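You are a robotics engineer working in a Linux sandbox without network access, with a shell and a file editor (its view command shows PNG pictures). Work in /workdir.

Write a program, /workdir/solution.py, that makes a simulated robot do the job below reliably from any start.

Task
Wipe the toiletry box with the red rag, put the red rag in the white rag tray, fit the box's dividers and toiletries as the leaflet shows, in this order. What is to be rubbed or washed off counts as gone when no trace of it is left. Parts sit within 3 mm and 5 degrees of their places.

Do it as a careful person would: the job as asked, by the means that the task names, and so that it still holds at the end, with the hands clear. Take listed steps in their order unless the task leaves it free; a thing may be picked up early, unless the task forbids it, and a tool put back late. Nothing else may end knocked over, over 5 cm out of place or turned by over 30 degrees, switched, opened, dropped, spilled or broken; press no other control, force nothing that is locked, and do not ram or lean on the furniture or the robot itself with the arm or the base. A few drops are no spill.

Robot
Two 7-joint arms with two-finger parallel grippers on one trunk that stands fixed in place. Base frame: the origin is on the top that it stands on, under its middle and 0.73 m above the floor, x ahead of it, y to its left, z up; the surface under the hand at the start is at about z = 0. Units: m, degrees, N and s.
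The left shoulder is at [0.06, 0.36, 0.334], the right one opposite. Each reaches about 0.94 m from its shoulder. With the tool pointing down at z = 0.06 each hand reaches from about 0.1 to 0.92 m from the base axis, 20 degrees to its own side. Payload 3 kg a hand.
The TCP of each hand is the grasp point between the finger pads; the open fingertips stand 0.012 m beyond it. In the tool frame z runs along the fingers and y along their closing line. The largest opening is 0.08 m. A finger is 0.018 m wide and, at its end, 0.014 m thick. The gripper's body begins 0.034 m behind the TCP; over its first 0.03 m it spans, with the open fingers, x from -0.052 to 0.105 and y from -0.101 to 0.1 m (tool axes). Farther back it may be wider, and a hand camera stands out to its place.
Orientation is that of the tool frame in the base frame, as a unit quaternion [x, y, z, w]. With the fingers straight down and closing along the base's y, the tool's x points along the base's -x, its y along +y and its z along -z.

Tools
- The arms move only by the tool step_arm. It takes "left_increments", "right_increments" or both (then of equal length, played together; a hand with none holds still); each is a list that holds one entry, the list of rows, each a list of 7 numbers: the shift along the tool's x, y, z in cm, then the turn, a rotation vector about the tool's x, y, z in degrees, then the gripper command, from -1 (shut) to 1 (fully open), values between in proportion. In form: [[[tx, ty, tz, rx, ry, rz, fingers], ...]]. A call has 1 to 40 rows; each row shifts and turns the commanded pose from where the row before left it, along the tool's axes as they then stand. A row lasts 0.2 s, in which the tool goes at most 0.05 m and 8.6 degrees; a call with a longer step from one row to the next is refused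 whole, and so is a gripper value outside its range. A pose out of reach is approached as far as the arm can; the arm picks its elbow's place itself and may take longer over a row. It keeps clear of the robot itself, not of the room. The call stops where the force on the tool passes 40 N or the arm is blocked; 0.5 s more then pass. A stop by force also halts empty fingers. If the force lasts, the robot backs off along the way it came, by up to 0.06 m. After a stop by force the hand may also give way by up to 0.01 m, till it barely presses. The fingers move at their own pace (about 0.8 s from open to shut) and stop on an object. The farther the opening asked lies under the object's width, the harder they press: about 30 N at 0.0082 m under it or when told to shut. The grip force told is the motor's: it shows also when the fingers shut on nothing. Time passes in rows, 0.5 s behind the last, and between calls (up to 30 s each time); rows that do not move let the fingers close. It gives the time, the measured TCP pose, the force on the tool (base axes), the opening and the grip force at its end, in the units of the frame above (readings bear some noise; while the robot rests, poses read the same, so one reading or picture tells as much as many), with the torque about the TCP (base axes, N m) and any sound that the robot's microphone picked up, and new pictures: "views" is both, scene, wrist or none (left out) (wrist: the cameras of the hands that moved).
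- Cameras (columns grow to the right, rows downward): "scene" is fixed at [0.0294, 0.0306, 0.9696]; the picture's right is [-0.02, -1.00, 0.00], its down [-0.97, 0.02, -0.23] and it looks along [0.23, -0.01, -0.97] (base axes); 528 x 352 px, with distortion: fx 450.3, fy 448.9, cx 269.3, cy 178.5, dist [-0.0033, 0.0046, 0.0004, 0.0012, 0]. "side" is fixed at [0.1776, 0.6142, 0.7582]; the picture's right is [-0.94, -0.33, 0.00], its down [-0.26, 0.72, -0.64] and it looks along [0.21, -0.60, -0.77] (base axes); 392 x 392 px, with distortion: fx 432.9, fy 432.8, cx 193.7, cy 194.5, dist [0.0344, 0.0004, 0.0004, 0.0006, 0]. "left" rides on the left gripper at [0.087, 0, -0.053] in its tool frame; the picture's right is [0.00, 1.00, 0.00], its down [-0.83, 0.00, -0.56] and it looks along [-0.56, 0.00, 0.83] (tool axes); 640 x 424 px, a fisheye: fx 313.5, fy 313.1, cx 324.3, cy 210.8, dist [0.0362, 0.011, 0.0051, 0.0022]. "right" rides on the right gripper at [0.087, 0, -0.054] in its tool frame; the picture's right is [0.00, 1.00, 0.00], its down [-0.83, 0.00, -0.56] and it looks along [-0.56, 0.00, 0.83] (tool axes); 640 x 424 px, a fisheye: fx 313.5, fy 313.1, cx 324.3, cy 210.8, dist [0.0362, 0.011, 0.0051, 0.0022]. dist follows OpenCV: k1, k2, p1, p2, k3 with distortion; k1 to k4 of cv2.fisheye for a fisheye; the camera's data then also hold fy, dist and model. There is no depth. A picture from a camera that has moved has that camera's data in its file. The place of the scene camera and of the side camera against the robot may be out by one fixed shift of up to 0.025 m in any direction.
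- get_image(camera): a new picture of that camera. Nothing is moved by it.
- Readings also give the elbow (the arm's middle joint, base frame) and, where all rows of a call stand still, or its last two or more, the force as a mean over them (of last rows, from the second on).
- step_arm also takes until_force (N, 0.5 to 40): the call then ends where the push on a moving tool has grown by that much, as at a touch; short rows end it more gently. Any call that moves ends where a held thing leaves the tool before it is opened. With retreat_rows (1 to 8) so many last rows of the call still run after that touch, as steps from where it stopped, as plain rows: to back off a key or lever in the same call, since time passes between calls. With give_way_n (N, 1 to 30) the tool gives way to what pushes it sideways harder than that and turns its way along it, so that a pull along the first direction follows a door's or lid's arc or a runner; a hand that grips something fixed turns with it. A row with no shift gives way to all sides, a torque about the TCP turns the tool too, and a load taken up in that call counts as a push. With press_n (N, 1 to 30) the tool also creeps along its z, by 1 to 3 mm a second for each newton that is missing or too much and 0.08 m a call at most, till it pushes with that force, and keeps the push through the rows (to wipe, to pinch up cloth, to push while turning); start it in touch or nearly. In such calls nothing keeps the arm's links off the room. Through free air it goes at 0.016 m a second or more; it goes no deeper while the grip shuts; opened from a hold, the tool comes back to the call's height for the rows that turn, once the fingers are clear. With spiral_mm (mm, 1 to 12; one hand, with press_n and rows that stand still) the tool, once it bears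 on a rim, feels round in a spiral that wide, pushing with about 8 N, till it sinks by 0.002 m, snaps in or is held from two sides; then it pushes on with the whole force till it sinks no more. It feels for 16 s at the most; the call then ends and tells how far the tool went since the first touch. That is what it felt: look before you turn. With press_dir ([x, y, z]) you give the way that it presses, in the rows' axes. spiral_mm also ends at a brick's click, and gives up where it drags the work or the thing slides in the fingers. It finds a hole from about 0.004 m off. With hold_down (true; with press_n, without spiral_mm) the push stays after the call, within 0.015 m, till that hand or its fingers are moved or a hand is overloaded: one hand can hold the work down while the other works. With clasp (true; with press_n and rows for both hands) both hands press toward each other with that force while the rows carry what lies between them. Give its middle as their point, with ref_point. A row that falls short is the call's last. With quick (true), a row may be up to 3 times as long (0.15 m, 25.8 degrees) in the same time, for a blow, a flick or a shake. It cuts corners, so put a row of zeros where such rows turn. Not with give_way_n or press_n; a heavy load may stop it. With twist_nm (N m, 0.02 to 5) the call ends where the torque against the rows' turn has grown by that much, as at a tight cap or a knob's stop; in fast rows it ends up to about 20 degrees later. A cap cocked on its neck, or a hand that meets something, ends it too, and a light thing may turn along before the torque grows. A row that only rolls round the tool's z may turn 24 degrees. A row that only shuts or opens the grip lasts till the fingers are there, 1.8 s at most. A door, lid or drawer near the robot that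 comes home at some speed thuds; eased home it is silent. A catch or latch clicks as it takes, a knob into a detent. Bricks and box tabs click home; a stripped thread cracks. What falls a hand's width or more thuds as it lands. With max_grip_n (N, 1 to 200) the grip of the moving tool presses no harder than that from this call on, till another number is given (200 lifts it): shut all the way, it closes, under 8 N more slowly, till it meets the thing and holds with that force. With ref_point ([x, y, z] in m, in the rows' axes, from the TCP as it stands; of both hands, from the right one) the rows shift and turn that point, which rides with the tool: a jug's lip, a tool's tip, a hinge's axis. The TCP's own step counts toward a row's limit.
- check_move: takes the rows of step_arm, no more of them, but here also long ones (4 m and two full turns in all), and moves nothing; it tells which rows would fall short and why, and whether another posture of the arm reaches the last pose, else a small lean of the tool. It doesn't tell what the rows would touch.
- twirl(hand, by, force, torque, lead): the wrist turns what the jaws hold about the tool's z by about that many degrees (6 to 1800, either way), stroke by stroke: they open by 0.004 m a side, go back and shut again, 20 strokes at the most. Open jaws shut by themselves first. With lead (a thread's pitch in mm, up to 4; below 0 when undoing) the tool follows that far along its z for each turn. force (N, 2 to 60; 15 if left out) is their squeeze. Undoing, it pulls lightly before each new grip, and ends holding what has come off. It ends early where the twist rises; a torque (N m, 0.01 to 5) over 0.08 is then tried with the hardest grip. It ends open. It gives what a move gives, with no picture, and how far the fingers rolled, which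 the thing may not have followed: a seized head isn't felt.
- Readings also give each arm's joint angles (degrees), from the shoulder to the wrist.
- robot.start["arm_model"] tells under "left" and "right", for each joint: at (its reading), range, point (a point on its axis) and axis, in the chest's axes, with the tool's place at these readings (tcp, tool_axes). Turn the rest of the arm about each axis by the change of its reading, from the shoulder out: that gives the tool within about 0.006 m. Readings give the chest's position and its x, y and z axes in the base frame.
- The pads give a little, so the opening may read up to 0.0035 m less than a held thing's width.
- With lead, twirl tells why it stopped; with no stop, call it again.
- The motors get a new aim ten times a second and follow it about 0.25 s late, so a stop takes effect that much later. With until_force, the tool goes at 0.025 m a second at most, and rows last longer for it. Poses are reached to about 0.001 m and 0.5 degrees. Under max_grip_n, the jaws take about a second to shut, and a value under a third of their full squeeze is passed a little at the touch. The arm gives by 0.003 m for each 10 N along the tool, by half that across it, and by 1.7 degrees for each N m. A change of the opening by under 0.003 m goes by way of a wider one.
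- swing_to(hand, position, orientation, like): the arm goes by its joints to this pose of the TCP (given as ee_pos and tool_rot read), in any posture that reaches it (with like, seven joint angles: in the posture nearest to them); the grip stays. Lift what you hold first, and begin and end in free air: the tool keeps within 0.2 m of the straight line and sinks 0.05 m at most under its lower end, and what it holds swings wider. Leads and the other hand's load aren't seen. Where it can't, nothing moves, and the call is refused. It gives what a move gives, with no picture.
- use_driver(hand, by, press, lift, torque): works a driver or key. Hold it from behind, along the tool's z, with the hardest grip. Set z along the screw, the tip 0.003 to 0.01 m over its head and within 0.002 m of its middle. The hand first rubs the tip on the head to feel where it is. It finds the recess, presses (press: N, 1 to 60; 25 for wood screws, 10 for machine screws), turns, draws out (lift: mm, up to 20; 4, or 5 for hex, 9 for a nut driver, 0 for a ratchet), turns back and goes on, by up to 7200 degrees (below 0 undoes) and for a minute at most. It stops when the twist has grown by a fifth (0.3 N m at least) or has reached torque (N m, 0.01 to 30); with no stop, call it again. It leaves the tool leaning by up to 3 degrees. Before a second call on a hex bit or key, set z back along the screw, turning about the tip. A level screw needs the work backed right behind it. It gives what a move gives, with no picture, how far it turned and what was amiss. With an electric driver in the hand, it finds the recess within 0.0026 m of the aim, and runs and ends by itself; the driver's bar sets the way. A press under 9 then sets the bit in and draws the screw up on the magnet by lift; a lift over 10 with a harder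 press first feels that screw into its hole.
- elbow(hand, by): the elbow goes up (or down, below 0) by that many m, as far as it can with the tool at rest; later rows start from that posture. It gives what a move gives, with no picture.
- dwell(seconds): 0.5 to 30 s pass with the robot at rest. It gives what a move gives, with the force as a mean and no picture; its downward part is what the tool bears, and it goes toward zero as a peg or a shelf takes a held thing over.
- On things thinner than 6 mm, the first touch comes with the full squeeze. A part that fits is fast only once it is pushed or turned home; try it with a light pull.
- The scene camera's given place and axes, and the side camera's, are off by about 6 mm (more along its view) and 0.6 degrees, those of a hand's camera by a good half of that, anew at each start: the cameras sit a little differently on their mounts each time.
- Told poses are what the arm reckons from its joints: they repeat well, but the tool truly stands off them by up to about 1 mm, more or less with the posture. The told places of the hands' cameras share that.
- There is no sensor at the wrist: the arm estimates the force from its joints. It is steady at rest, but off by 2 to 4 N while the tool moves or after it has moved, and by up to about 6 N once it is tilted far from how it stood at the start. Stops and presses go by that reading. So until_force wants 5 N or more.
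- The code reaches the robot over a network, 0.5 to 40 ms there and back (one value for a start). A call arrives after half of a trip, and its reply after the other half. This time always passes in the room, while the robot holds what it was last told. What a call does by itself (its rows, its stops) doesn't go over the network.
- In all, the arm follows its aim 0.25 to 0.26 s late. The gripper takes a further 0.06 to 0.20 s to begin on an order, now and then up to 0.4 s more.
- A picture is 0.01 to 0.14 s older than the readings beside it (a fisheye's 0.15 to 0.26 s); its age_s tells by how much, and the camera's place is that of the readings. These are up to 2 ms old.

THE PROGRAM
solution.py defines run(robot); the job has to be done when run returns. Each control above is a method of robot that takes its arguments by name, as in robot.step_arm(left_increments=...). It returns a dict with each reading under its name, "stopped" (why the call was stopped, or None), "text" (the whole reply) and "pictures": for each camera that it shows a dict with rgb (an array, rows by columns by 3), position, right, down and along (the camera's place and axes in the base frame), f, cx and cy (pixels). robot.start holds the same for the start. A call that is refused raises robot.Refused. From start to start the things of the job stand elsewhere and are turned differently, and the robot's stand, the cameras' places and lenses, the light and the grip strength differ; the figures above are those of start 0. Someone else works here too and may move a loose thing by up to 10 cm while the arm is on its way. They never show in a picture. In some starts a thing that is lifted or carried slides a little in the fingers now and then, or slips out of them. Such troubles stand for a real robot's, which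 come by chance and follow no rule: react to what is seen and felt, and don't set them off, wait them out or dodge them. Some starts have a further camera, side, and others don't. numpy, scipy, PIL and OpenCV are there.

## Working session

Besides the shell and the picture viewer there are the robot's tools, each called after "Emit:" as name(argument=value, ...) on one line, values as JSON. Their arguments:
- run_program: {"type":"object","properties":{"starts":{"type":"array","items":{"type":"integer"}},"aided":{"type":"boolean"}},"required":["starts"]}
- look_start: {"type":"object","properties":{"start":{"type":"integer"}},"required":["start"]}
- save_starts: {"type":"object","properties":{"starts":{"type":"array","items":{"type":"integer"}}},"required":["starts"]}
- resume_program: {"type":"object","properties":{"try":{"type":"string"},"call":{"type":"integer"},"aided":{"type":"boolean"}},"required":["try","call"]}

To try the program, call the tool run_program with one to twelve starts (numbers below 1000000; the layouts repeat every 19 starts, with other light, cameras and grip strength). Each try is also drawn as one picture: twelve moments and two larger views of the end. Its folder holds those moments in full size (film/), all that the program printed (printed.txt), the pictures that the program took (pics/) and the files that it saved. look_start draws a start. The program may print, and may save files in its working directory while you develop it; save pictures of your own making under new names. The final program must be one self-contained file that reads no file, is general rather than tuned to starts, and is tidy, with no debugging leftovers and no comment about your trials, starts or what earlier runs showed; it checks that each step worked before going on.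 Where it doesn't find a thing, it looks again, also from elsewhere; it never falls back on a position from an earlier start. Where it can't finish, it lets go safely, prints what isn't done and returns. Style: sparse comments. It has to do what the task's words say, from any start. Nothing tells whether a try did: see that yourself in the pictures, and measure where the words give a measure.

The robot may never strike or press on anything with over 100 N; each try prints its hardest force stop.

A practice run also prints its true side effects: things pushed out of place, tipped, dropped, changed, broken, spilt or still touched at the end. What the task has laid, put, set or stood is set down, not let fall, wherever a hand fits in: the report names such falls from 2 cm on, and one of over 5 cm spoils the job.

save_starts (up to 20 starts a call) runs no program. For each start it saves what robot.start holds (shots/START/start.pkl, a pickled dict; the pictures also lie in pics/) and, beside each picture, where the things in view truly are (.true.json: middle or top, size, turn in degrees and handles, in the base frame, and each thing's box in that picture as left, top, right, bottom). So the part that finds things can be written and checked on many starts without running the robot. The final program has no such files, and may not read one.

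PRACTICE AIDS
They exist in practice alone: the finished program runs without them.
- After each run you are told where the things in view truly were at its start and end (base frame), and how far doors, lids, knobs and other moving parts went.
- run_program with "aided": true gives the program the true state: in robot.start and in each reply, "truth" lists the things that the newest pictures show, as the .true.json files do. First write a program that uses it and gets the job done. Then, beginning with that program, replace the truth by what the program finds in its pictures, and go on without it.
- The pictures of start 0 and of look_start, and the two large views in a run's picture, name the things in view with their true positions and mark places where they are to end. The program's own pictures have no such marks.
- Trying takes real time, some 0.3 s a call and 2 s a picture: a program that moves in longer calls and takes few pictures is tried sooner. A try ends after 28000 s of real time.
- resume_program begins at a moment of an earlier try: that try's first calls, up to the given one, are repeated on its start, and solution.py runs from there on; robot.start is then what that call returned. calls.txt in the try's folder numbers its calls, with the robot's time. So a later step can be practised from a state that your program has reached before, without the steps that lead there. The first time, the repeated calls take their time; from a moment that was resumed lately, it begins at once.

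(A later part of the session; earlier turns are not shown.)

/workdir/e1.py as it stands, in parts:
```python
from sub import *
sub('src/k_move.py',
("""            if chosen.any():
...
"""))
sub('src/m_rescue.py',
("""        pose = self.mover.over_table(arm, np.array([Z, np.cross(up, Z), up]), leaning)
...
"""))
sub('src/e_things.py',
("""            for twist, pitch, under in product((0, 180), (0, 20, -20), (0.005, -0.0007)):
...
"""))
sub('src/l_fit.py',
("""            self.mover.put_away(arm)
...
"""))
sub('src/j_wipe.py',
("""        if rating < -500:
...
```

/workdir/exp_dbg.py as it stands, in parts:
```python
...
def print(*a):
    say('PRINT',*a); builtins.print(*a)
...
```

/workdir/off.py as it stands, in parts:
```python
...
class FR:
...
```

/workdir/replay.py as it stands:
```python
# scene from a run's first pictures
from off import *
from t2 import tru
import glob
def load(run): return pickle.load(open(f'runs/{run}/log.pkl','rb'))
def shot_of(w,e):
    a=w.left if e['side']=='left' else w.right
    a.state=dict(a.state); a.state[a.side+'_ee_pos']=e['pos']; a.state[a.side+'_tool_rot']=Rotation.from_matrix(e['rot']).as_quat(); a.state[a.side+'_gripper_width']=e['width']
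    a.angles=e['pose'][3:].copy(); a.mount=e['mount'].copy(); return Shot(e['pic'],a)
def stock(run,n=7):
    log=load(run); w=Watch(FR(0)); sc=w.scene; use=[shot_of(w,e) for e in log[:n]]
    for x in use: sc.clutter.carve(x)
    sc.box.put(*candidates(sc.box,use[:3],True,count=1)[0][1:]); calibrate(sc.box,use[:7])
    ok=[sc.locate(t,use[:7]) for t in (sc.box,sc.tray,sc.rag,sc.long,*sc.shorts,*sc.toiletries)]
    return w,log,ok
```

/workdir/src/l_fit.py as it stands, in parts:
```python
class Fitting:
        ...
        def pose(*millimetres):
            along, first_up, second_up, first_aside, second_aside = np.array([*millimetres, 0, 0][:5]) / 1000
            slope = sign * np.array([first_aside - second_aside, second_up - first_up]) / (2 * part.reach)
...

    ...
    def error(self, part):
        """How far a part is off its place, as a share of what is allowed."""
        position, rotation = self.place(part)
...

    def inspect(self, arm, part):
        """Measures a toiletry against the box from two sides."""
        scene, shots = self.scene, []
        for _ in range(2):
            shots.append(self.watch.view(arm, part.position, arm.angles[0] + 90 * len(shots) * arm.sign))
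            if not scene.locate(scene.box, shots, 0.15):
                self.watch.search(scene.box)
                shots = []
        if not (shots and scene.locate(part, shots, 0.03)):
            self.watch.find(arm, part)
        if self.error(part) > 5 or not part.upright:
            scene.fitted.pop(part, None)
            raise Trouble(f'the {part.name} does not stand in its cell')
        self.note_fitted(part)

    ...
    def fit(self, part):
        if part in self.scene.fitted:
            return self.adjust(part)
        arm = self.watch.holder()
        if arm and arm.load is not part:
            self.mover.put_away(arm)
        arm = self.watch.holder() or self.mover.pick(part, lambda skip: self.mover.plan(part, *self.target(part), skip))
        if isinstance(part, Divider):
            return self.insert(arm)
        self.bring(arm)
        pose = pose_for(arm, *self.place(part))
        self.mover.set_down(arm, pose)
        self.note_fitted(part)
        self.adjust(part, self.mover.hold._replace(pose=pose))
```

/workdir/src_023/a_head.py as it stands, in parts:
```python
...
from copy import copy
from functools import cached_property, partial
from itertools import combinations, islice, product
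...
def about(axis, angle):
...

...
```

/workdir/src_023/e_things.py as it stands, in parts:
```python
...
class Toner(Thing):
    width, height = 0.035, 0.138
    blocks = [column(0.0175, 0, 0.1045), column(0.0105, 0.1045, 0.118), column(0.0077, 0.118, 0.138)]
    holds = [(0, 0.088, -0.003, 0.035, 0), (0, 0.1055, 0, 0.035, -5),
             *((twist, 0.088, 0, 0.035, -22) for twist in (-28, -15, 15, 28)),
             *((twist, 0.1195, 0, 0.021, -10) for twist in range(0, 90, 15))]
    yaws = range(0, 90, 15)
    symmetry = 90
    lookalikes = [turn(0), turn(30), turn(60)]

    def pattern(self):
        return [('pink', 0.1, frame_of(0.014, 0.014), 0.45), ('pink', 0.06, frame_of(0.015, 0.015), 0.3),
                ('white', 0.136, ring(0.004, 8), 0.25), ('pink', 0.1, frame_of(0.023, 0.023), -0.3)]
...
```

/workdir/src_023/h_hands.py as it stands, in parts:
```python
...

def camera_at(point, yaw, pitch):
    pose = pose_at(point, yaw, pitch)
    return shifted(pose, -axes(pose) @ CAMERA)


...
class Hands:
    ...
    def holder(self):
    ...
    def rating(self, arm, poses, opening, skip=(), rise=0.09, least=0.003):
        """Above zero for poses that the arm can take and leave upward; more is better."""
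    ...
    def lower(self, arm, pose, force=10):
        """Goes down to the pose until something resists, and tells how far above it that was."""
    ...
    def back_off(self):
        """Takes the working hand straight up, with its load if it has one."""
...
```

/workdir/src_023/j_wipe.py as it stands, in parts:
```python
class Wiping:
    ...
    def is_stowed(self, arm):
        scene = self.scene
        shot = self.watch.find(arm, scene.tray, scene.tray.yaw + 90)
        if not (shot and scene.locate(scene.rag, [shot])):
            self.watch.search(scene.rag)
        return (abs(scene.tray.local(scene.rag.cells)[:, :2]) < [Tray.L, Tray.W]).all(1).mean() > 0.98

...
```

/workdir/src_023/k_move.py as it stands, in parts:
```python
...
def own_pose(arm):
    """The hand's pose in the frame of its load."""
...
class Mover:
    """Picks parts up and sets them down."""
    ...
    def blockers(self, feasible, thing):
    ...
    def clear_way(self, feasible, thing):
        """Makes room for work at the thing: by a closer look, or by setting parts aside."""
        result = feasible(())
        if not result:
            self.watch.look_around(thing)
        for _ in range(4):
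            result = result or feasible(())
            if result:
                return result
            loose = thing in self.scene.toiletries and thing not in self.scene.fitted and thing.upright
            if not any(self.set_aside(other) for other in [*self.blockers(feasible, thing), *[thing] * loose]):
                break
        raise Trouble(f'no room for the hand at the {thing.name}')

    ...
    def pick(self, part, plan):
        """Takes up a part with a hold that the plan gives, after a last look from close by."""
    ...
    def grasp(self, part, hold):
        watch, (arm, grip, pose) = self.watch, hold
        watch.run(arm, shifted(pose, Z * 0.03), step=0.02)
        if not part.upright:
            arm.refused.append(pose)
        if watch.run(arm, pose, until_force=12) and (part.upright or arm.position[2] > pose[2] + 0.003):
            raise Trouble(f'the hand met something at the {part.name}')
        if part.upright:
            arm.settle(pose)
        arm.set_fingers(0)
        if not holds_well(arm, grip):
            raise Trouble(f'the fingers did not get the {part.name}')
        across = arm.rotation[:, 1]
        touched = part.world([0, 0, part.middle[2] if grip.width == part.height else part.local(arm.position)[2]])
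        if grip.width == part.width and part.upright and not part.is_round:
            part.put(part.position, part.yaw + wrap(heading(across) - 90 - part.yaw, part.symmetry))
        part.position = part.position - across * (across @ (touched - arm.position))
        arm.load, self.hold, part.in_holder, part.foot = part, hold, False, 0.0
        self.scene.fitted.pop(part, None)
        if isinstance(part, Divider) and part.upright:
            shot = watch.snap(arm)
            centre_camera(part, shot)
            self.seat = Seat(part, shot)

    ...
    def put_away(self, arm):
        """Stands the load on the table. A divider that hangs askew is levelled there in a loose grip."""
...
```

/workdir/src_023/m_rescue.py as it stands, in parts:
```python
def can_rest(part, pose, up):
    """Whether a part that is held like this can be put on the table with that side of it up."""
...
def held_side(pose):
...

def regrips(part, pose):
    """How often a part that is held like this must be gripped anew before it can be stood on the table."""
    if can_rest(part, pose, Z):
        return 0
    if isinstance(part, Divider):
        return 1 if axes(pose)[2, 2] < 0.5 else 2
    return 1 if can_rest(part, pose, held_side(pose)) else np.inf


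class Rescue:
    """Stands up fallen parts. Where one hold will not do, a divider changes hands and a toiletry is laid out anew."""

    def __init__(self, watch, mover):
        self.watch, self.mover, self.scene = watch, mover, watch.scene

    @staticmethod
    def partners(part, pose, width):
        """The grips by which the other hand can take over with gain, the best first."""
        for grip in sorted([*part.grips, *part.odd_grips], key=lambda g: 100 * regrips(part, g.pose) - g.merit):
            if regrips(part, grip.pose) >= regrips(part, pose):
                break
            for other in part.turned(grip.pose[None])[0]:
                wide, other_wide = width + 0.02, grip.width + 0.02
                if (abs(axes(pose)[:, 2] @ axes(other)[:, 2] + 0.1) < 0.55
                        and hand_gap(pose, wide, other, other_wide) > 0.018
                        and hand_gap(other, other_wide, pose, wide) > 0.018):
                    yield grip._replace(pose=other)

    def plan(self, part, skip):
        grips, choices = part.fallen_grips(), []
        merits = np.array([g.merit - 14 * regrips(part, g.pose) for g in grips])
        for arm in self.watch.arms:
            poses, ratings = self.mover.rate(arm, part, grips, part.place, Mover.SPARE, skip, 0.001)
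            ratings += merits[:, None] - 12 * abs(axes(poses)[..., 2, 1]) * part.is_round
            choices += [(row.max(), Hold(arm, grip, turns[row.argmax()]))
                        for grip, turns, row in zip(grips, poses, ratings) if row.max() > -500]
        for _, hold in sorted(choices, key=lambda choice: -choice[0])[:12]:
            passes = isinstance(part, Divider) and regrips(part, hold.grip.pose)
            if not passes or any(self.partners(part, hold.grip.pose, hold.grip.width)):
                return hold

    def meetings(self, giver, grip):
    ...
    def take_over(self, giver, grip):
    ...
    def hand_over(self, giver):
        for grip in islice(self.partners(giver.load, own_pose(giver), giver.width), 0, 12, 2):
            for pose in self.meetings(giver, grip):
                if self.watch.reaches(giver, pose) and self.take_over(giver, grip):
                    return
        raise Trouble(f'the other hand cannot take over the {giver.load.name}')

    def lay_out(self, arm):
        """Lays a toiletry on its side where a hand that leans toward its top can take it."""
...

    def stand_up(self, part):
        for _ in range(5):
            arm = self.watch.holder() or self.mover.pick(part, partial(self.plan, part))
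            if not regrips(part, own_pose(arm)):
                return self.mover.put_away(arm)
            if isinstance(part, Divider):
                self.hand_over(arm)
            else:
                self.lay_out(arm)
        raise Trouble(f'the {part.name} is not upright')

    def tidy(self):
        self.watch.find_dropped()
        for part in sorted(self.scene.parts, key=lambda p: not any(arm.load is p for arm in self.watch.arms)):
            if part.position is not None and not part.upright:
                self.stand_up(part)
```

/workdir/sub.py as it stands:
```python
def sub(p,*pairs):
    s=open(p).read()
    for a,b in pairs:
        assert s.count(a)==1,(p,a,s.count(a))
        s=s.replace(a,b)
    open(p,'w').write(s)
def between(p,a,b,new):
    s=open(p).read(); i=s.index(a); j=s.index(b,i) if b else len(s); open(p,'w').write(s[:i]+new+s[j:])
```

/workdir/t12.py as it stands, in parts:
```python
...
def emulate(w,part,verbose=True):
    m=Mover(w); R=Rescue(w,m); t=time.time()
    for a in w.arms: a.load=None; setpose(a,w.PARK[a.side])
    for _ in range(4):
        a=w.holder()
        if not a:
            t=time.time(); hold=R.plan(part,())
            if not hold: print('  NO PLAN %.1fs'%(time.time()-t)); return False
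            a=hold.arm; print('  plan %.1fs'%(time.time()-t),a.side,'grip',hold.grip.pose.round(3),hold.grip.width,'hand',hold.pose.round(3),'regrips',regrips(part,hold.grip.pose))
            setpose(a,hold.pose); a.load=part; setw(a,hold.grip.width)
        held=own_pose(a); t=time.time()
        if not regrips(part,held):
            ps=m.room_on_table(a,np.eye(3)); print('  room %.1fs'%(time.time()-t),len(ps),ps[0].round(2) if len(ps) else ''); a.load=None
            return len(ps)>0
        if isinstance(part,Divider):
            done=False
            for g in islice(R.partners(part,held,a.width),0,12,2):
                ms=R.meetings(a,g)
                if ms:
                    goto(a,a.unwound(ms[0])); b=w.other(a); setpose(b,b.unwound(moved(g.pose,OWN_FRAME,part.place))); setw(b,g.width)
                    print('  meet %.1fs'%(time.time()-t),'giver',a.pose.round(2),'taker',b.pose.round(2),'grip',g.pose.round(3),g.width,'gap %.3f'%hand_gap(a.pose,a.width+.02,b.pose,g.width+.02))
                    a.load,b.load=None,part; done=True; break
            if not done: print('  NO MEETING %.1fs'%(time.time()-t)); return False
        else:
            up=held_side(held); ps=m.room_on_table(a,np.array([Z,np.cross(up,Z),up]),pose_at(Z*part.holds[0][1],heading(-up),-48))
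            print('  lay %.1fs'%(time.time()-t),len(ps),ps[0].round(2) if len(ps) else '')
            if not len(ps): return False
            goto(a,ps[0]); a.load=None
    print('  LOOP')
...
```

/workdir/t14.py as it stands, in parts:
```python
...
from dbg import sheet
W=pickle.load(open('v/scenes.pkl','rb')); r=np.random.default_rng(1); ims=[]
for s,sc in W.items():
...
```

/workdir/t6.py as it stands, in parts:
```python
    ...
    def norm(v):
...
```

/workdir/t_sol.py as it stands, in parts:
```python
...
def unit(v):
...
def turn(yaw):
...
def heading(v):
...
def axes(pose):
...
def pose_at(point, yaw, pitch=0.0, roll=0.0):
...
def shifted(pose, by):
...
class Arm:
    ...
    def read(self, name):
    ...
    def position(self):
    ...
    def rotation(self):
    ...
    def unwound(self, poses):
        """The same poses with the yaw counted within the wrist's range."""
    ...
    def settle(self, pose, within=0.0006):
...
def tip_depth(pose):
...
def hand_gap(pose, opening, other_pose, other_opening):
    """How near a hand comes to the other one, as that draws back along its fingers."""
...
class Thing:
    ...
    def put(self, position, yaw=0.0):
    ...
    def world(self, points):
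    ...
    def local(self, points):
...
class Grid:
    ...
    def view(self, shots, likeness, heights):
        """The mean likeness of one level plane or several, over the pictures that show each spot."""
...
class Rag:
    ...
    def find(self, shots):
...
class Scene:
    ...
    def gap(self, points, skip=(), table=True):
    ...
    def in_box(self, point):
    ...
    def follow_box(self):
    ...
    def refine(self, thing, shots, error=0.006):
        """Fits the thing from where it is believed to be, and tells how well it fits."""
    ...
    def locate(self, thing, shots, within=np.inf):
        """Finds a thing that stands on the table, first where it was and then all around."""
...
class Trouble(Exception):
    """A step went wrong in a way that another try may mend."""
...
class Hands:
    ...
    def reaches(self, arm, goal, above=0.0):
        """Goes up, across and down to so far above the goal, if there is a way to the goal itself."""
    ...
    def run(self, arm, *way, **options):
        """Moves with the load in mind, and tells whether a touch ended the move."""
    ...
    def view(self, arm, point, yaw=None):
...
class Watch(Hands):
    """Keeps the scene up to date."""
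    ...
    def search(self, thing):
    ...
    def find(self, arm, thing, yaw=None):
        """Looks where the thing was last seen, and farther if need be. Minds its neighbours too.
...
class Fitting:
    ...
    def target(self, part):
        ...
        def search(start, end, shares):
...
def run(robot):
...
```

```bash
cd /workdir; python3 - <<'E'
from sub import *
sub('src/j_wipe.py',(".all(1).mean() > 0.98",".all(1).mean() > 0.99"))
E
for d in runs/023_*; do echo -n "${d#runs/023_} "; grep -E "grasp (balm|lotion|toner)|inspect" $d/trace.txt | python3 -c "
import sys,re
o=[]
for l in sys.stdin:
    if 'grasp' in l:
        n=re.findall(r'-?\d+\.?\d*',l); o.append('[%s%s h%s p%s]'%(l.split()[1][0],l.split()[3][0],n[8].rstrip('.'),n[10].rstrip('.')))
    else:
        m=re.search(r'e(\d\.\d+) true off \[(.*?)\] yaw (\S+)',l)
        if m: v=[float(x) for x in m.group(2).split()]; o.append('%s%s/%.1f'%(l.split()[1][0],m.group(1),(v[0]**2+v[1]**2)**.5))
print(' '.join(o))"; done; grep -h push_home runs/023_*/trace.txt | awk '{printf "%.1f ",$NF*1000}'; echo; grep -h dust_left runs/023_*/trace.txt | awk '{printf "%.2f ",$NF}'
```

```text
start36 [br h64 p10] [bl h14 p-90]
start37 [bl h64 p10] b0.32/1.0 [ll h78 p10] l0.57/2.3 [ll h78 p10] l0.27/0.4 [tl h88 p44] t0.51/1.5 [tl h88 p44] t0.38/1.4 b0.31/1.0 l0.26/0.4
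start38 [tr h88 p44] [br h64 p44] b0.40/0.8 [lr h78 p10] l0.31/1.1 [tr h88 p44] t1.27/3.3 [tr h88 p44] t1.70/5.0 [tr h88 p44] t1.75/5.0 [tr h106 p10] t0.18/1.3 b0.29/0.2 l0.20/1.5
start39 [br h64 p44] b0.13/0.5 [lr h78 p10] l0.38/2.3 [tl h88 p44] t0.34/1.0 b0.11/0.5 l0.44/2.3
start41 [bl h64 p10] b0.08/0.9 [lr h78 p44] l0.41/1.4 [tr h88 p44] t1.54/5.4 [tr h88 p44] t0.46/1.1 b0.09/0.9 l0.40/1.4
start44 [br h64 p44] b0.42/1.3 [lr h78 p10] l0.14/0.6
start45 [tl h106 p-10] [bl h64 p10] b0.08/0.4 [ll h78 p10] l0.18/1.0 [tl h88 p44] t0.31/1.2 b0.09/0.4 l0.16/1.0
start47 [bl h64 p20] b0.07/0.6 [ll h78 p10] l0.37/0.9 [tl h88 p44] t0.44/1.5 b0.04/0.6 l0.40/0.9
start50 [br h64 p44] b0.40/2.0 [lr h78 p10] l0.36/0.1 [tl h88 p44] t0.45/1.5 b0.39/2.0 l0.35/0.1
start51 [bl h64 p20] b0.19/1.2 [ll h78 p44] l0.21/1.1 [tr h88 p44] t0.34/0.9 b0.19/1.2 l0.23/1.1
start52 [bl h64 p10] b0.30/1.0 [ll h78 p32] l0.31/1.0 [tl h88 p44] t0.20/0.4 b0.28/1.0 l0.22/1.0
start53 [bl h64 p-20] b0.11/0.2 [ll h78 p10] l0.29/1.5 [tl h88 p44] t0.32/1.4 b0.12/0.2 l0.30/1.5
1.1 1.3 0.5 0.9 0.4 0.6 0.2 0.2 0.8 0.7 1.2 1.0 0.3 0.5 0.7 0.4 0.8 0.9 0.3 1.0 0.8 0.2 0.8 -0.1 0.9 1.4 0.8 -0.0 0.4 0.9 0.3 0.4 0.9 0.6 0.9 0.2 
0.10 0.11 0.12 0.08 0.09 0.09 0.09 0.08 0.16 0.12 0.06 0.06 0.07 0.07 0.12 0.15 0.10 0.09 0.13 0.12 0.21 0.18 0.18 0.17 0.15 
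```

```bash
cd /workdir; grep -A42 "===== toner" runs/023_start38/trace.txt | grep -v -E "locate|confirm toiletry|look_at" | cut -c1-175 | head -30; echo; grep -A42 "===== toner" runs/023_start41/trace.txt | grep -v -E "locate|confirm toiletry|look_at"| cut -c1-175 | head -22
```

```text
===== toner bottle
     confirm toner bottle   -> True err [-0.6  1.3  1.1] yaw 0.3 tilt 0/0
t500 snap 47 pick<fit right [ 362.7 -280.7  168.9] [-4.7 44.  -0. ] w52.8 
     confirm toner bottle  -> True err [-0.4  1.6  0.2] yaw -0.4 tilt 0/0
     grasp toner bottle right [ 363. -281.   88.] [-5. 44. -0.] grip [ 3.  0. 88.] [ 0. 44.  0.] w 0.035
t502   play right 1 {'until_force': 12} [ 362.6 -279.9   87.9] F [0.9 0.2 0.4] w52.8 
     width 34.7 F [0.  1.1 1.1]
   check right [ 0.36 -0.28  0.11 -5.4  44.   -0.  ] [ 0.16  0.03  0.09 97.78 44.61 -0.29] right hand would fall short: row 7, 8 (row 7: the arm would meet the other arm; shor
   check right [ 0.36 -0.28  0.11 -5.4  44.   -0.  ] [ 0.16  0.03  0.09 97.78 44.61 -0.29] right hand would fall short: row 7, 8 (row 7: the arm would meet the other arm; shor
   check right [ 0.36 -0.28  0.11 -5.4  44.   -0.  ] [ 0.16  0.03  0.09 97.78 44.61 -0.29] right hand would fall short: row 7, 8 (row 7: the arm would meet the other arm; shor
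   check right [ 0.36 -0.28  0.11 -5.4  44.   -0.  ] [ 0.16  0.03  0.09 97.78 44.61 -0.29] right hand would fall short: row 12, 13 (row 12: the arm would meet the other arm; s
   check right [ 0.36 -0.28  0.11 -5.4  44.   -0.  ] [ 0.16  0.03  0.09 97.78 44.61 -0.29] right hand would fall short: row 12, 13 (row 12: the arm would meet the other arm; s
   check right [ 0.36 -0.28  0.11 -5.4  44.   -0.  ] [ 0.16  0.03  0.09 97.78 44.61 -0.29] right hand would fall short: row 12, 13 (row 12: the arm would meet the other arm; s
t512 snap 48 sight<bring right [161.6  29.8 244.3] [ 7.8 44.6 -0.3] w34.7 HELD toner bottle err [-1.1  0.4  0.2] yaw -0.2 tilt 1/0
t515   play right 2 {'until_force': 10} [161.5  29.4 179.5] F [-0.5 -0.4  0.6] w34.7 
t515 snap 49 sight<bring right [161.5  29.4 179.5] [ 8.3 44.3 -0. ] w34.7 HELD toner bottle err [-1.1  0.2  0.4] yaw -0.5 tilt 0/0
t519   play right 3 {'until_force': 8} [160.9  29.   99.1] F [ 2.1  1.3 -0.4] w34.7 
t521   play right 4 {'until_force': 6} [161.9  29.1  94.5] F [0.9 2.3 3. ] w34.7 stopped in row 4 (right hand): the force on the tool changed by as much as was asked; the 
     confirm toner bottle   -> False err [-1.8  2.3  0. ] yaw -1.6 tilt 0/0
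     inspect  toner bottle ->  seen off [ 0.8 -3.7  0.2] e1.27 true off [ 0.3  -3.26] yaw 1.0
t532 snap 52 adjust<fit right [161.   30.2 174.3] [ 8.1 44.2 -0.6] w52.8 
     confirm toner bottle  -> True err [-0.6  1.   0.1] yaw -2.1 tilt 0/0
     grasp toner bottle right [161.  30.  94.] [ 8. 44. -1.] grip [ 3.  0. 88.] [ 0. 44.  0.] w 0.035
t534   play right 1 {'until_force': 12} [160.6  29.3  95.7] F [-1.4 -1.1  1.1] w52.8 
     width 35.0 F [-0.5 -0.6 11.1]
t543   play right 4 {'until_force': 6} [160.1  32.7  95.5] F [ 1.  -1.8  1.6] w35.0 stopped in row 4 (right hand): the force on the tool changed by as much as was asked; the 
t552 snap 54 survey<search right [ 401.4 -220.3  357.4] [ 0. 34.  0.] w79.8 
t554 snap 55 survey<search right [341.6  20.6 328.4] [ 0. 34.  0.] w79.8 
t560 snap 56 survey<search left [401.9 359.8 356.9] [-0. 34.  0.] w80.1 
--

===== toner bottle
     confirm toner bottle   -> True err [-0.9 -1.  -0.7] yaw -0.7 tilt 0/0
t489 snap 45 pick<fit right [ 373.2 -100.8  167.4] [-79.7  44.    0. ] w53.0 
     confirm toner bottle  -> True err [-1.  -1.2 -1.2] yaw -1.2 tilt 0/0
     grasp toner bottle right [ 373. -101.   87.] [-80.  44.  -0.] grip [ 3.  0. 88.] [ 0. 44.  0.] w 0.035
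t492   play right 1 {'until_force': 12} [ 373.7 -101.5   86.8] F [-0.8  0.2  1.5] w53.0 
     width 35.0 F [-1.4 -1.2  1.3]
t499 snap 46 sight<bring right [310.7 124.7 243.7] [-2.5 43.6  0.1] w34.5 HELD toner bottle err [ 3.3 -0.1 24.6] yaw -0.8 tilt 1/0
t502   play right 2 {'until_force': 10} [308.3 125.3 179.7] F [ 0.   2.2 -2.6] w34.5 
t502 snap 47 sight<bring right [308.3 125.3 179.7] [-2.4 43.7 -0.1] w34.5 HELD toner bottle err [ 2.9  0.3 24.6] yaw -0.2 tilt 1/0
t506   play right 3 {'until_force': 8} [309.2 124.6 118.8] F [-0.5  1.4  0.4] w34.5 stopped in row 3 (right hand): the force on the tool changed by as much as was asked; the 
t507   play right 1 {'until_force': 8} [309.6 124.7 118.6] F [-1.2  2.5  0.1] w34.5 stopped in row 1 (right hand): the force on the tool changed by as much as was asked; the 
     confirm toner bottle   -> False err [ 5.1 -0.4 -0.2] yaw -0.5 tilt 0/0
     inspect  toner bottle ->  seen off [ 0.2 -4.6  0.2] e1.54 true off [ 0.2  -5.43] yaw 0.0
t517 snap 50 adjust<fit right [308.7 125.  174.1] [-2.2 43.9  0.4] w52.5 
     confirm toner bottle  -> True err [-0.4 -0.3  0.4] yaw -0.4 tilt 0/0
     grasp toner bottle right [309. 125.  95.] [-2. 44.  0.] grip [ 3.  0. 88.] [ 0. 44.  0.] w 0.035
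t520   play right 1 {'until_force': 12} [308.5 124.8  93.8] F [-1.2  2.5 -0.3] w52.5 
     width 35.0 F [-1.2  2.6 -0.9]
t527   play right 4 {'until_force': 6} [313.5 124.8  95.3] F [0.  2.8 0.1] w35.0 stopped in row 4 (right hand): the force on the tool changed by as much as was asked; the 
t540 snap 53 survey<search right [ 401.1 -219.3  358.3] [ 0. 34.  0.] w80.0 
t542 snap 54 survey<search right [342.5  20.4 327.1] [ 0. 34.  0.] w80.0 
```

```bash
cd /workdir; grep -A52 "===== toner" runs/023_start41/trace.txt | sed -n 15,46p | cut -c1-135; grep -c "survey<search" runs/023_*/trace.txt | tr '\n' ' '
```

```text
t506   play right 3 {'until_force': 8} [309.2 124.6 118.8] F [-0.5  1.4  0.4] w34.5 stopped in row 3 (right hand): the force on the too
t507   play right 1 {'until_force': 8} [309.6 124.7 118.6] F [-1.2  2.5  0.1] w34.5 stopped in row 1 (right hand): the force on the too
t511 snap 48 look_at<view right [346.5 123.9 207. ] [-2.2 34.   0. ] w79.5 
     confirm toiletry box   -> True err [-1.6  0.3  0.5] yaw -0.4 tilt 0/0
     locate toiletry box   -> True err [-1.6  0.3  0.5] yaw -0.4 tilt 0/0
t514 snap 49 look_at<view right [325.6  87.3 206.3] [-62.2  34.    0. ] w79.5 
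     confirm toiletry box   -> True err [-1.2 -0.2 -0.1] yaw -0.5 tilt 0/0
     locate toiletry box   -> True err [-1.2 -0.2 -0.1] yaw -0.5 tilt 0/0
     confirm toner bottle   -> False err [ 5.1 -0.4 -0.2] yaw -0.5 tilt 0/0
     locate toner bottle   -> True err [ 0.2 -0.6 -0. ] yaw 0.9 tilt 0/0
     inspect  toner bottle ->  seen off [ 0.2 -4.6  0.2] e1.54 true off [ 0.2  -5.43] yaw 0.0
t517 snap 50 adjust<fit right [308.7 125.  174.1] [-2.2 43.9  0.4] w52.5 
     confirm toner bottle  -> True err [-0.4 -0.3  0.4] yaw -0.4 tilt 0/0
     grasp toner bottle right [309. 125.  95.] [-2. 44.  0.] grip [ 3.  0. 88.] [ 0. 44.  0.] w 0.035
t520   play right 1 {'until_force': 12} [308.5 124.8  93.8] F [-1.2  2.5 -0.3] w52.5 
     width 35.0 F [-1.2  2.6 -0.9]
t527   play right 4 {'until_force': 6} [313.5 124.8  95.3] F [0.  2.8 0.1] w35.0 stopped in row 4 (right hand): the force on the tool c
t532 snap 51 look_at<view right [347.3 125.1 207. ] [-3.7 34.   0. ] w80.0 
     confirm toiletry box   -> True err [-2.2  0.4  0.7] yaw -0.4 tilt 0/0
     locate toiletry box   -> True err [-2.2  0.4  0.7] yaw -0.4 tilt 0/0
t535 snap 52 look_at<view right [323.2  90.  207.1] [-63.7  34.    0. ] w80.0 
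     confirm toiletry box   -> False err [-2.2  0.4  0.7] yaw -0.4 tilt 0/0
     locate toiletry box   -> False err [-2.2  0.4  0.7] yaw -0.4 tilt 0/0
t540 snap 53 survey<search right [ 401.1 -219.3  358.3] [ 0. 34.  0.] w80.0 
t542 snap 54 survey<search right [342.5  20.4 327.1] [ 0. 34.  0.] w80.0 
t549 snap 55 survey<search left [401.5 359.  358. ] [ 0. 34.  0.] w55.8 
     confirm toiletry box   -> True err [-1.5 -0.1  0.3] yaw -0.4 tilt 0/0
     locate toiletry box  -> True err [-1.5 -0.1  0.3] yaw -0.4 tilt 0/0
t556 snap 56 look_at<view right [342.  109.3 206.9] [-25.  34.   0.] w80.0 
     confirm toner bottle   -> True err [-0.2 -0.2  0.3] yaw 0.2 tilt 0/0
     locate toner bottle   -> True err [-0.2 -0.2  0.3] yaw 0.2 tilt 0/0
     inspect  toner bottle ->  seen off [-1.3  0.6  0. ] e0.46 true off [-0.98 -0.46] yaw -2.0
runs/023_start36/trace.txt:0 runs/023_start37/trace.txt:0 runs/023_start38/trace.txt:3 runs/023_start39/trace.txt:0 runs/023_start41/trace.txt:3 runs/023_start44/trace.txt:0 runs/023_start45/trace.txt:0 runs/023_start47/trace.txt:0 runs/023_start50/trace.txt:0 runs/023_start51/trace.txt:0 runs/023_start52/trace.txt:0 runs/023_start53/trace.txt:0 
```

```bash
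cd /workdir; cat > t24.py <<'E'
from replay import *
import re
R={}
for d in sorted(glob.glob('runs/023_*')):
    log=load(d[5:]); w=Watch(FR(0)); sc=w.scene; f=Fitting(w,None); T=open(d+'/trace.txt').read().split('\n')
    for e in log[:4]: shot_of(w,e)
    for k,l in enumerate(T):
        if 'inspect' not in l: continue
        idx=[int(re.search(r'snap (\d+)',x).group(1)) for x in T[:k] if ' snap ' in x][-2:]
        if any('view' not in log[i]['tag'] for i in idx): continue
        p=[q for q in sc.toiletries if q.name in l][0]; S2=[shot_of(w,log[i]) for i in idx]
        tr={t['name']:t for t in log[idx[1]]['truth']}; b=tr['toiletry box']
        true=((np.array(tr[p.name]['centre'])-b['centre'])@turn(b['yaw']))[:2]
        def reset():
            for t in (sc.box,*sc.parts): t.position,t.rotation=log[idx[1]]['belief'][t.name]
            sc.fitted={t:(sc.box.local(t.position),sc.box.rotation.T@t.rotation) for t in sc.parts if sc.in_box(t.position)}
        def meas(ss):
            reset(); q=sc.refine(sc.box,ss); sc.follow_box(); r=sc.refine(p,ss); r=sc.refine(p,ss); return [*((sc.box.local(p.position)[:2]-true)*1e3),q,r]
        a,b1,b2=meas(S2),meas(S2[:1]),meas(S2[1:]); R.setdefault(p.name,[]).append([a,b1,b2,np.add(b1,b2)/2])
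for n,v in R.items():
    v=np.array(v); print(n,len(v))
    for j,t in enumerate(('joint','one','two','mean')): print('  ',t,'bias',v[:,j,:2].mean(0),'rms',np.sqrt((v[:,j,:2]**2).mean(0)),'max %.1f'%np.linalg.norm(v[:,j,:2],axis=1).max(),'share min/mean',v[:,j,2:].min(0),v[:,j,2:].mean(0))
    print('   diff rms',np.sqrt(((v[:,1,:2]-v[:,2,:2])**2).mean(0)))
E
python3 t24.py
```

```text
balm pot 21
   joint bias [0.23 0.12] rms [0.522 0.404] max 1.1 share min/mean [0.757 0.792] [0.838 0.96 ]
   one bias [0.195 0.103] rms [0.472 0.428] max 1.0 share min/mean [0.774 0.898] [0.856 0.995]
   two bias [0.227 0.13 ] rms [0.562 0.43 ] max 1.1 share min/mean [0.805 0.854] [0.87  0.993]
   mean bias [0.211 0.117] rms [0.507 0.425] max 1.0 share min/mean [0.819 0.927] [0.863 0.994]
   diff rms [0.217 0.109]
lotion bottle 22
   joint bias [0.002 0.019] rms [0.452 0.659] max 1.4 share min/mean [0.674 0.688] [0.822 0.917]
   one bias [0.025 0.074] rms [0.474 0.632] max 1.4 share min/mean [0.767 0.765] [0.868 0.988]
   two bias [0.03  0.046] rms [0.431 0.609] max 1.3 share min/mean [0.739 0.706] [0.837 0.968]
   mean bias [0.027 0.06 ] rms [0.44  0.616] max 1.3 share min/mean [0.8   0.799] [0.852 0.978]
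   diff rms [0.219 0.139]
toner bottle 13
   joint bias [0.218 0.184] rms [0.467 0.511] max 1.1 share min/mean [0.624 0.5  ] [0.767 0.631]
   one bias [0.207 0.121] rms [0.416 0.502] max 1.0 share min/mean [0.689 0.566] [0.821 0.654]
   two bias [0.252 0.156] rms [0.453 0.492] max 1.2 share min/mean [0.706 0.684] [0.832 0.745]
   mean bias [0.23  0.138] rms [0.413 0.487] max 1.1 share min/mean [0.736 0.632] [0.826 0.699]
   diff rms [0.27  0.206]
```

```bash
cd /workdir; cat > e2.py <<'E'
from sub import *
between('src/l_fit.py','    def inspect(self, arm, part):','        if self.error(part) > 5','''    def inspect(self, arm, part):
        """Measures a toiletry against the box, both in the same picture."""
        scene, yaw = self.scene, arm.angles[0]
        for turned in (0, 90, -90):
            shot = self.watch.view(arm, part.position, yaw + turned)
            if not scene.locate(scene.box, [shot], 0.15):
                self.watch.search(scene.box)
            elif scene.locate(part, [shot], 0.03):
                break
        else:
            self.watch.find(arm, part)
''')
sub('src/e_things.py',("holds = [(0, 0.088, -0.003, 0.035, 0),","holds = [(0, 0.088, -0.0055, 0.035, 0),"),
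("*((twist, 0.088, 0, 0.035, -22)","*((twist, 0.088, -0.005, 0.035, -22)"))
sub('src/k_move.py',("""        if watch.run(arm, pose, until_force=12) and (part.upright or arm.position[2] > pose[2] + 0.003):
            raise Trouble(f'the hand met something at the {part.name}')
        if part.upright:
            arm.settle(pose)
""","""        if not watch.run(arm, pose, until_force=12):
            arm.settle(pose, 0.0006 if part.upright else 0.002)
        elif arm.position[2] > pose[2] + 0.003:
            raise Trouble(f'the hand met something at the {part.name}')
"""))
between('src/m_rescue.py','def regrips(part, pose):','class Rescue:','''def can_lay_out(part, pose):
    return not isinstance(part, Divider) and can_rest(part, pose, held_side(pose))


def regrips(part, pose):
    """How often a part that is held like this must be gripped anew before it can be stood on the table."""
    return 0 if can_rest(part, pose, Z) else 1 if axes(pose)[2, 2] < 0.5 else 2


''')
sub('src/m_rescue.py',
("Where one hold will not do, a divider changes hands and a toiletry is laid out anew.","Where one hold will not do, the part changes hands or is laid out anew."),
("""        for _, hold in sorted(choices, key=lambda choice: -choice[0])[:12]:
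            passes = isinstance(part, Divider) and regrips(part, hold.grip.pose)
            if not passes or any(self.partners(part, hold.grip.pose, hold.grip.width)):
                return hold
""","""        holds = [hold for _, hold in sorted(choices, key=lambda choice: -choice[0])]
        for hold in holds[:20]:
            if not regrips(part, hold.grip.pose) or any(self.partners(part, hold.grip.pose, hold.grip.width)):
                return hold
        return next((hold for hold in holds if can_lay_out(part, hold.grip.pose)), None)
"""),
("""                if self.watch.reaches(giver, pose) and self.take_over(giver, grip):
                    return
        raise Trouble(f'the other hand cannot take over the {giver.load.name}')
""","""                if self.watch.reaches(giver, pose) and self.take_over(giver, grip):
                    return True
        return False
"""),
("""            if isinstance(part, Divider):
                self.hand_over(arm)
            else:
                self.lay_out(arm)
""","""            if self.hand_over(arm):
                continue
            if not can_lay_out(part, own_pose(arm)):
                raise Trouble(f'the other hand cannot take over the {part.name}')
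            self.lay_out(arm)
"""))
sub('t12.py',("        if isinstance(part,Divider):\n            done=False","        if any(R.partners(part,held,a.width)):\n            done=False"))
E
python3 e2.py; cat > t25.py <<'E'
from t12 import *
w=Watch(FR(0)); R=Rescue(w,Mover(w))
for p in w.scene.toiletries:
    print(p.name)
    for g in p.odd_grips:
        if abs(g.pose[4])>=65 and g.pose[4]>0 or g.pose[4]==-90:
            t=time.time(); q=next(R.partners(p,g.pose,g.width),None)
            print('  h%.0f p%.0f r%d'%(g.pose[2]*1e3,g.pose[4],regrips(p,g.pose)),'-' if q is None else ('h%.0f y%.0f p%.0f'%(q.pose[2]*1e3,*q.pose[3:5])),'%.1fs'%(time.time()-t),end=';')
    print()
E
python3 t25.py
```

```text
balm pot
  h14 p90 r1 h64 y165 p32 2.0s;  h14 p110 r1 h60 y-0 p10 0.0s;  h14 p132 r2 h60 y60 p10 0.0s;  h14 p-90 r1 h60 y-0 p10 0.0s;  h23 p90 r1 - 2.1s;  h23 p110 r1 - 2.0s;  h23 p132 r2 h60 y75 p-40 0.8s;  h23 p-90 r1 - 2.1s;  h33 p90 r1 - 2.1s;  h33 p110 r1 - 2.0s;  h33 p-90 r1 - 2.1s;  h42 p65 r1 - 1.5s;  h42 p90 r1 - 2.2s;  h42 p110 r1 - 2.0s;  h42 p-90 r1 - 2.1s;  h51 p65 r1 - 1.4s;  h51 p90 r1 - 2.1s;  h51 p110 r1 - 2.0s;  h51 p-90 r1 - 2.1s;  h60 p65 r1 - 1.5s;  h60 p90 r1 - 2.1s;  h60 p110 r1 - 2.1s;  h60 p-90 r1 - 2.1s;
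lotion bottle
  h14 p90 r1 h78 y150 p20 0.3s;  h14 p110 r1 h78 y-0 p10 0.0s;  h14 p132 r2 h78 y-0 p10 0.0s;  h14 p-90 r1 h78 y-0 p10 0.0s;  h27 p65 r1 - 1.4s;  h27 p90 r1 h78 y165 p40 0.5s;  h27 p110 r1 h78 y-0 p10 0.0s;  h27 p132 r2 h78 y-0 p10 0.0s;  h27 p-90 r1 h78 y-0 p10 0.0s;  h40 p65 r1 - 1.4s;  h40 p90 r1 h104 y150 p20 1.6s;  h40 p110 r1 h104 y-0 p10 1.5s;  h40 p-90 r1 h81 y-0 p0 1.0s;  h52 p65 r1 - 1.4s;  h52 p90 r1 h104 y165 p32 1.7s;  h52 p110 r1 h104 y-0 p10 1.5s;  h52 p-90 r1 h104 y-0 p10 1.4s;  h65 p65 r1 - 1.4s;  h65 p90 r1 - 1.9s;  h65 p110 r1 - 1.9s;  h65 p-90 r1 - 1.9s;  h78 p65 r1 - 1.3s;  h78 p90 r1 - 1.9s;  h78 p110 r1 - 1.9s;  h78 p-90 r1 - 1.9s;
toner bottle
  h14 p90 r1 h106 y180 p10 0.1s;  h14 p110 r1 h106 y-0 p10 0.1s;  h14 p132 r2 h73 y-0 p48 0.0s;  h14 p-90 r1 h106 y-0 p10 0.1s;  h29 p90 r1 h106 y180 p10 0.1s;  h29 p110 r1 h106 y-0 p10 0.1s;  h29 p132 r2 h88 y-0 p48 0.0s;  h29 p-90 r1 h106 y-0 p10 0.1s;  h44 p65 r1 - 0.5s;  h44 p90 r1 h106 y180 p32 0.1s;  h44 p110 r1 h106 y-0 p10 0.1s;  h44 p-90 r1 h106 y-0 p10 0.1s;  h58 p65 r1 - 0.5s;  h58 p90 r1 h120 y180 p32 0.4s;  h58 p110 r1 h106 y-0 p10 0.1s;  h58 p-90 r1 h106 y-0 p10 0.1s;  h73 p65 r1 - 0.5s;  h73 p90 r1 - 0.6s;  h73 p110 r1 h120 y-0 p10 0.1s;  h73 p-90 r1 h120 y-0 p10 0.1s;  h88 p65 r1 - 0.5s;  h88 p90 r1 - 0.6s;  h88 p110 r1 - 0.6s;  h88 p-90 r1 - 0.6s;
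```

```bash
cd /workdir; cat > e3.py <<'E'
from sub import *
sub('src/a_head.py',("from functools import cached_property, partial","from functools import cached_property, lru_cache, partial"))
s=open('src/m_rescue.py').read()
i=s.index("    @staticmethod\n    def partners"); j=s.index("    def plan(self, part, skip):")
s=s[:i]+s[j:]
s=s.replace("class Rescue:",'''def partners(part, pose, width):
    """The grips by which the other hand can take over with gain, the best first."""
    for grip in sorted([*part.grips, *part.odd_grips], key=lambda g: 100 * regrips(part, g.pose) - g.merit):
        if regrips(part, grip.pose) >= regrips(part, pose):
            break
        for other in part.turned(grip.pose[None])[0]:
            wide, other_wide = width + 0.02, grip.width + 0.02
            if (abs(axes(pose)[:, 2] @ axes(other)[:, 2] + 0.1) < 0.55
                    and hand_gap(pose, wide, other, other_wide) > 0.018
                    and hand_gap(other, other_wide, pose, wide) > 0.018):
                yield grip._replace(pose=other)


@lru_cache(maxsize=None)
def leads_upright(part, width, *pose):
    return not regrips(part, np.array(pose)) or any(partners(part, np.array(pose), width))


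class Rescue:''')
open('src/m_rescue.py','w').write(s)
sub('src/m_rescue.py',("""        for hold in holds[:20]:
            if not regrips(part, hold.grip.pose) or any(self.partners(part, hold.grip.pose, hold.grip.width)):
                return hold
        return next((hold for hold in holds if can_lay_out(part, hold.grip.pose)), None)
""","""        return (next((hold for hold in holds if leads_upright(part, hold.grip.width, *hold.grip.pose)), None)
                or next((hold for hold in holds if can_lay_out(part, hold.grip.pose)), None))
"""),("islice(self.partners(","islice(partners("))
s=open('t12.py').read().replace('R.partners','partners'); open('t12.py','w').write(s)
E
python3 e3.py; cat > t26.py <<'E'
from t12 import *
import io,contextlib,copy as C
W=pickle.load(open('v/scenes.pkl','rb')); rnd=np.random.default_rng(int(sys.argv[1])); tot=[]
for s,sc in list(W.items())[int(sys.argv[1])::2]:
    w=Watch(FR(s)); w.scene=sc; f=Fitting(w,None); out=[]
    sc.rag.cells=sc.rag.cells-sc.rag.position+sc.tray.position
    for p in sc.parts:
        if p in sc.toiletries:
            a=p.position.copy(); b=f.target(p)[0]
            for k in range(2):
                for _ in range(200):
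                    c=a+(b-a)*rnd.uniform(0,1)+np.r_[rnd.normal(size=2)*.05,0]; c[2]=p.width/2
                    p.rotation=turn(rnd.uniform(0,360))@about(Y,90); p.position=c-p.rotation@p.middle
                    if sc.gap(p.world(p.surface),[p],False).min()>0.002 and not sc.in_box(c): break
                buf=io.StringIO()
                with contextlib.redirect_stdout(buf): ok=emulate(w,p)
                T=buf.getvalue(); how=''.join(x for x,y in (('M','  meet'),('L','  lay'),('!P','NO PLAN'),('!M','NO MEET')) if y in T)
                out.append('%s(%.0f,%.0f):%s%s'%(p.name[0],c[0]*1e3,c[1]*1e3,how,'ok' if ok else 'X')); tot.append(bool(ok))
                for x in w.arms: x.load=None
        p.put(*f.target(p)); sc.fitted[p]=None
    print(s,' '.join(out),flush=True)
print(np.mean(tot))
E
(timeout 560 python3 t26.py 0 > v/a.txt 2>&1 & sleep 3; timeout 560 python3 t26.py 1 > v/b.txt 2>&1; wait); cat v/a.txt v/b.txt | cut -c1-200
```

```text
1 b(78,-94):Lok b(133,-243):Mok l(333,-14):Mok l(328,-5):Mok t(352,-182):ok t(402,-193):ok
3 b(278,-95):!PX b(135,-47):Mok l(220,-91):!PX l(227,-175):ok t(401,-30):Mok t(419,24):Mok
5 b(227,-124):Mok b(245,-114):ok l(475,-219):!PX l(454,-189):Mok t(463,-15):!PX t(448,17):Lok
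8 b(274,-262):Mok b(233,-157):!PX l(169,-267):Lok l(210,-155):!PX t(184,-142):Mok t(150,-182):Mok
10 b(151,-11):Mok b(180,-69):ok l(367,61):!PX l(348,25):Mok t(401,-60):Mok t(424,-111):Mok
13 b(490,-217):ok b(417,-301):ok l(413,-73):ok l(398,-280):ok t(383,-6):ok t(335,-55):Mok
16 b(374,-311):!PX b(178,-164):Mok l(313,-273):!PX l(438,-276):!PX t(406,-12):!PX t(402,-87):Mok
18 b(177,-182):Mok b(161,-231):!PX l(402,-168):!PX l(343,-85):LX t(382,-25):Mok t(392,-57):Mok
0.7083333333333334
2 b(304,-308):ok b(201,-111):Lok l(236,-121):Mok l(429,-162):!PX t(444,-209):Mok t(496,-193):!PX
4 b(370,117):Mok b(403,109):Mok l(389,-53):ok l(376,-121):ok t(172,-159):Mok t(123,-134):Mok
6 b(174,-92):Mok b(261,221):Mok l(386,57):!PX l(407,124):!PX t(179,-188):Mok t(182,-135):Mok
9 b(451,-107):Lok b(351,-74):Mok l(455,-114):Mok l(393,-67):Mok t(318,-168):ok t(388,-100):ok
11 b(176,165):Mok b(415,-107):Lok l(162,-250):!PX l(58,-232):!PX t(394,-165):Mok t(441,-223):Mok
14 b(423,-266):Mok b(422,-195):!PX l(163,-324):!PX l(108,-185):!PX t(318,-16):!PX t(289,-171):!PX
17 b(320,-43):ok b(385,25):LX l(274,-58):Mok l(236,-170):Mok t(356,164):!PX t(378,149):!PX
0.6666666666666666
```

```bash
cd /workdir; cat > e4.py <<'E'
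from sub import *
sub('src/h_hands.py',('''def camera_at(point''','''class Cramped(Trouble):
    pass


def camera_at(point'''))
sub('src/k_move.py',("raise Trouble(f'no room for the hand at the {thing.name}')","raise Cramped(f'no room for the hand at the {thing.name}')"))
between('src/m_rescue.py','    def stand_up(self, part):','    def tidy(self):','''    def ways_out(self, part):
        """Shifts along and across a lying part that end where a hand can take it, the shortest first."""
        start, points = part.position, part.world(part.surface)
        along = unit(part.rotation[:, 0 if isinstance(part, Divider) else 2] * [1, 1, 0])
        least = min(self.scene.gap(points, [part], table=False).min(), 0.005) - 0.003
        for length, angle in product((0.04, 0.08, 0.13, 0.19), (90, -90, 0, 180)):
            way = turn(angle) @ along
            swept = points + np.arange(0, length + 0.02, 0.01)[:, None, None] * way
            if self.scene.gap(swept, [part], table=False).min() > least:
                part.position = start + length * way
                hold, part.position = self.plan(part, ()), start
                if hold:
                    yield way, length, bool(angle % 180)

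    def pushers(self, part, way, length, across):
        """Arms, openings and poses for that push. Across the part, the spread fingers keep it straight."""
        middle, choices = part.world(part.middle), []
        behind = middle + way * (((part.world(part.surface) - middle) @ way).min() - 0.02)
        poses = np.array([pose_at(behind, heading(way) + twist, pitch)
                          for twist in range(0, 360, 180 if across else 90) for pitch in (0, 15, -15, 30, -30)])
        poses[:, 2] = [max(part.top / 2 - 0.006, 0.0012) + tip_depth(pose) for pose in poses]
        for arm in self.watch.arms:
            opening, starts = 0.024 * across, arm.unwound(poses)
            ratings = np.min([self.watch.rating(arm, shifted(starts, way * by), opening, [part] * bool(by), least=0.001)
                              for by in np.linspace(0, length + 0.01, 6)], 0) - 0.1 * abs(poses[:, 4])
            choices += [(rating, arm, opening, pose) for rating, pose in zip(ratings, starts) if rating > -500]
        return [choice[1:] for choice in sorted(choices, key=lambda choice: -choice[0])[:4]]

    def push_out(self, part):
        watch = self.watch
        for way, length, across in self.ways_out(part):
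            for arm, arm.opening, pose in self.pushers(part, way, length, across):
                if watch.reaches(arm, pose, 0.08):
                    if watch.lower(arm, pose, 8) < 0.003:
                        watch.run(arm, shifted(arm.pose, way * (length + 0.01)), step=0.005, until_force=10)
                    arm.refused.append(pose)
                    watch.back_off()
                    part.put(part.world(part.middle) + way * length)
                    return watch.search(part)
        raise Trouble(f'the {part.name} lies where no hand gets at it')

    def stand_up(self, part):
        for _ in range(6):
            if part.upright and not self.watch.holder():
                return
            try:
                arm = self.watch.holder() or self.mover.pick(part, partial(self.plan, part))
            except Cramped:
                self.push_out(part)
                continue
            if not regrips(part, own_pose(arm)):
                return self.mover.put_away(arm)
            if self.hand_over(arm):
                continue
            if not can_lay_out(part, own_pose(arm)):
                raise Trouble(f'the other hand cannot take over the {part.name}')
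            self.lay_out(arm)
        raise Trouble(f'the {part.name} is not upright')

''')
sub('src/m_rescue.py',("""            for arm, arm.opening, pose in self.pushers(part, way, length, across):
""","""            for arm, opening, pose in self.pushers(part, way, length, across):
                arm.opening = opening
"""))
E
python3 e4.py; cat > t26.py <<'E'
from t12 import *
import io,contextlib,copy as C
W=pickle.load(open('v/scenes.pkl','rb')); rnd=np.random.default_rng(int(sys.argv[1])); tot=[]
for s,sc in list(W.items())[int(sys.argv[1])::2]:
    w=Watch(FR(s)); w.scene=sc; f=Fitting(w,None); out=[]; m=Mover(w); R=Rescue(w,m)
    sc.rag.cells=sc.rag.cells-sc.rag.position+sc.tray.position
    for p in sc.parts:
        a=p.position.copy(); b=f.target(p)[0]; div=isinstance(p,Divider)
        for k in range(1):
            for _ in range(200):
                c=a+(b-a)*rnd.uniform(0,1)+np.r_[rnd.normal(size=2)*.05,0]; c[2]=p.width/2
                p.rotation=turn(rnd.uniform(0,360))@about(X if div else Y,90); p.position=c-p.rotation@p.middle
                if sc.gap(p.world(p.surface),[p],False).min()>0.002 and not sc.in_box(c): break
            else: continue
            t=time.time(); how='ok'
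            if not R.plan(p,()):
                B=m.blockers(lambda skip:R.plan(p,skip),p); how='X'
                for way,length,across in R.ways_out(p):
                    if R.pushers(p,way,length,across): how='push%s%.0f'%('+' if across else '|',length*100); break
                    how='Xn'
                how+='B'*bool(B)
            out.append('%s(%.0f,%.0f):%s'%(p.name[:3],c[0]*1e3,c[1]*1e3,how)+(' %.0fs'%(time.time()-t))*(time.time()-t>15)); tot.append(how not in ('X','Xn'))
        p.put(*f.target(p)); sc.fitted[p]=None
    print(s,' '.join(out),flush=True)
print(np.mean(tot))
E
(timeout 560 python3 t26.py 0 > v/a.txt 2>&1 & sleep 3; timeout 560 python3 t26.py 1 > v/b.txt 2>&1; wait); cat v/a.txt v/b.txt | cut -c1-200
```

```text
1 fir(318,-33):ok sec(289,-59):ok lon(331,-102):ok bal(157,-200):ok 21s lot(245,-181):ok ton(324,-206):ok
3 sec(432,33):ok lon(246,-240):ok bal(217,-100):ok lot(205,-191):ok ton(386,-39):Xn
5 fir(250,-35):ok sec(401,28):X lon(463,-160):XB bal(271,-43):ok lot(491,-158):X ton(375,20):Xn
8 bal(250,-227):ok lot(202,-243):ok ton(212,-181):ok
10 fir(240,32):XB sec(109,65):Xn lon(226,35):ok bal(170,-178):ok 37s lot(441,110):ok ton(432,-25):ok
13 fir(347,-19):Xn sec(309,-54):X lon(361,-100):ok bal(297,-53):X lot(410,-261):ok ton(472,-38):Xn
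16 fir(137,-101):Xn sec(211,-112):ok lon(234,-183):ok bal(226,-126):ok 18s lot(444,-226):ok ton(449,21):Xn
18 fir(264,33):Xn 17s sec(242,31):ok bal(186,-203):ok 16s lot(377,-189):ok ton(404,-74):ok
0.7209302325581395
2 fir(259,-115):XnB sec(212,-125):X lon(130,163):ok bal(370,-330):Xn lot(259,-87):Xn ton(427,-69):ok
4 fir(363,58):ok sec(148,3):X lon(351,-148):ok bal(355,112):Xn 30s lot(359,-51):ok ton(138,-159):ok
6 fir(159,-17):Xn sec(162,-56):X lon(171,-128):ok bal(251,-189):ok lot(388,138):Xn ton(161,-242):ok
9 fir(321,-120):XnB sec(306,-102):XB lon(107,-57):Xn bal(331,-39):ok 30s lot(510,-80):Xn 24s ton(358,-182):ok
11 fir(176,3):ok sec(166,-107):ok lon(170,23):ok bal(481,-201):ok lot(106,-230):Xn 29s ton(389,-260):ok
14 fir(390,-163):XB sec(82,-143):X bal(413,-137):XnB lot(175,-254):X ton(340,-60):ok
17 sec(96,111):X lon(289,-130):ok bal(413,-194):ok 16s lot(342,-39):ok ton(402,184):ok
0.65
```

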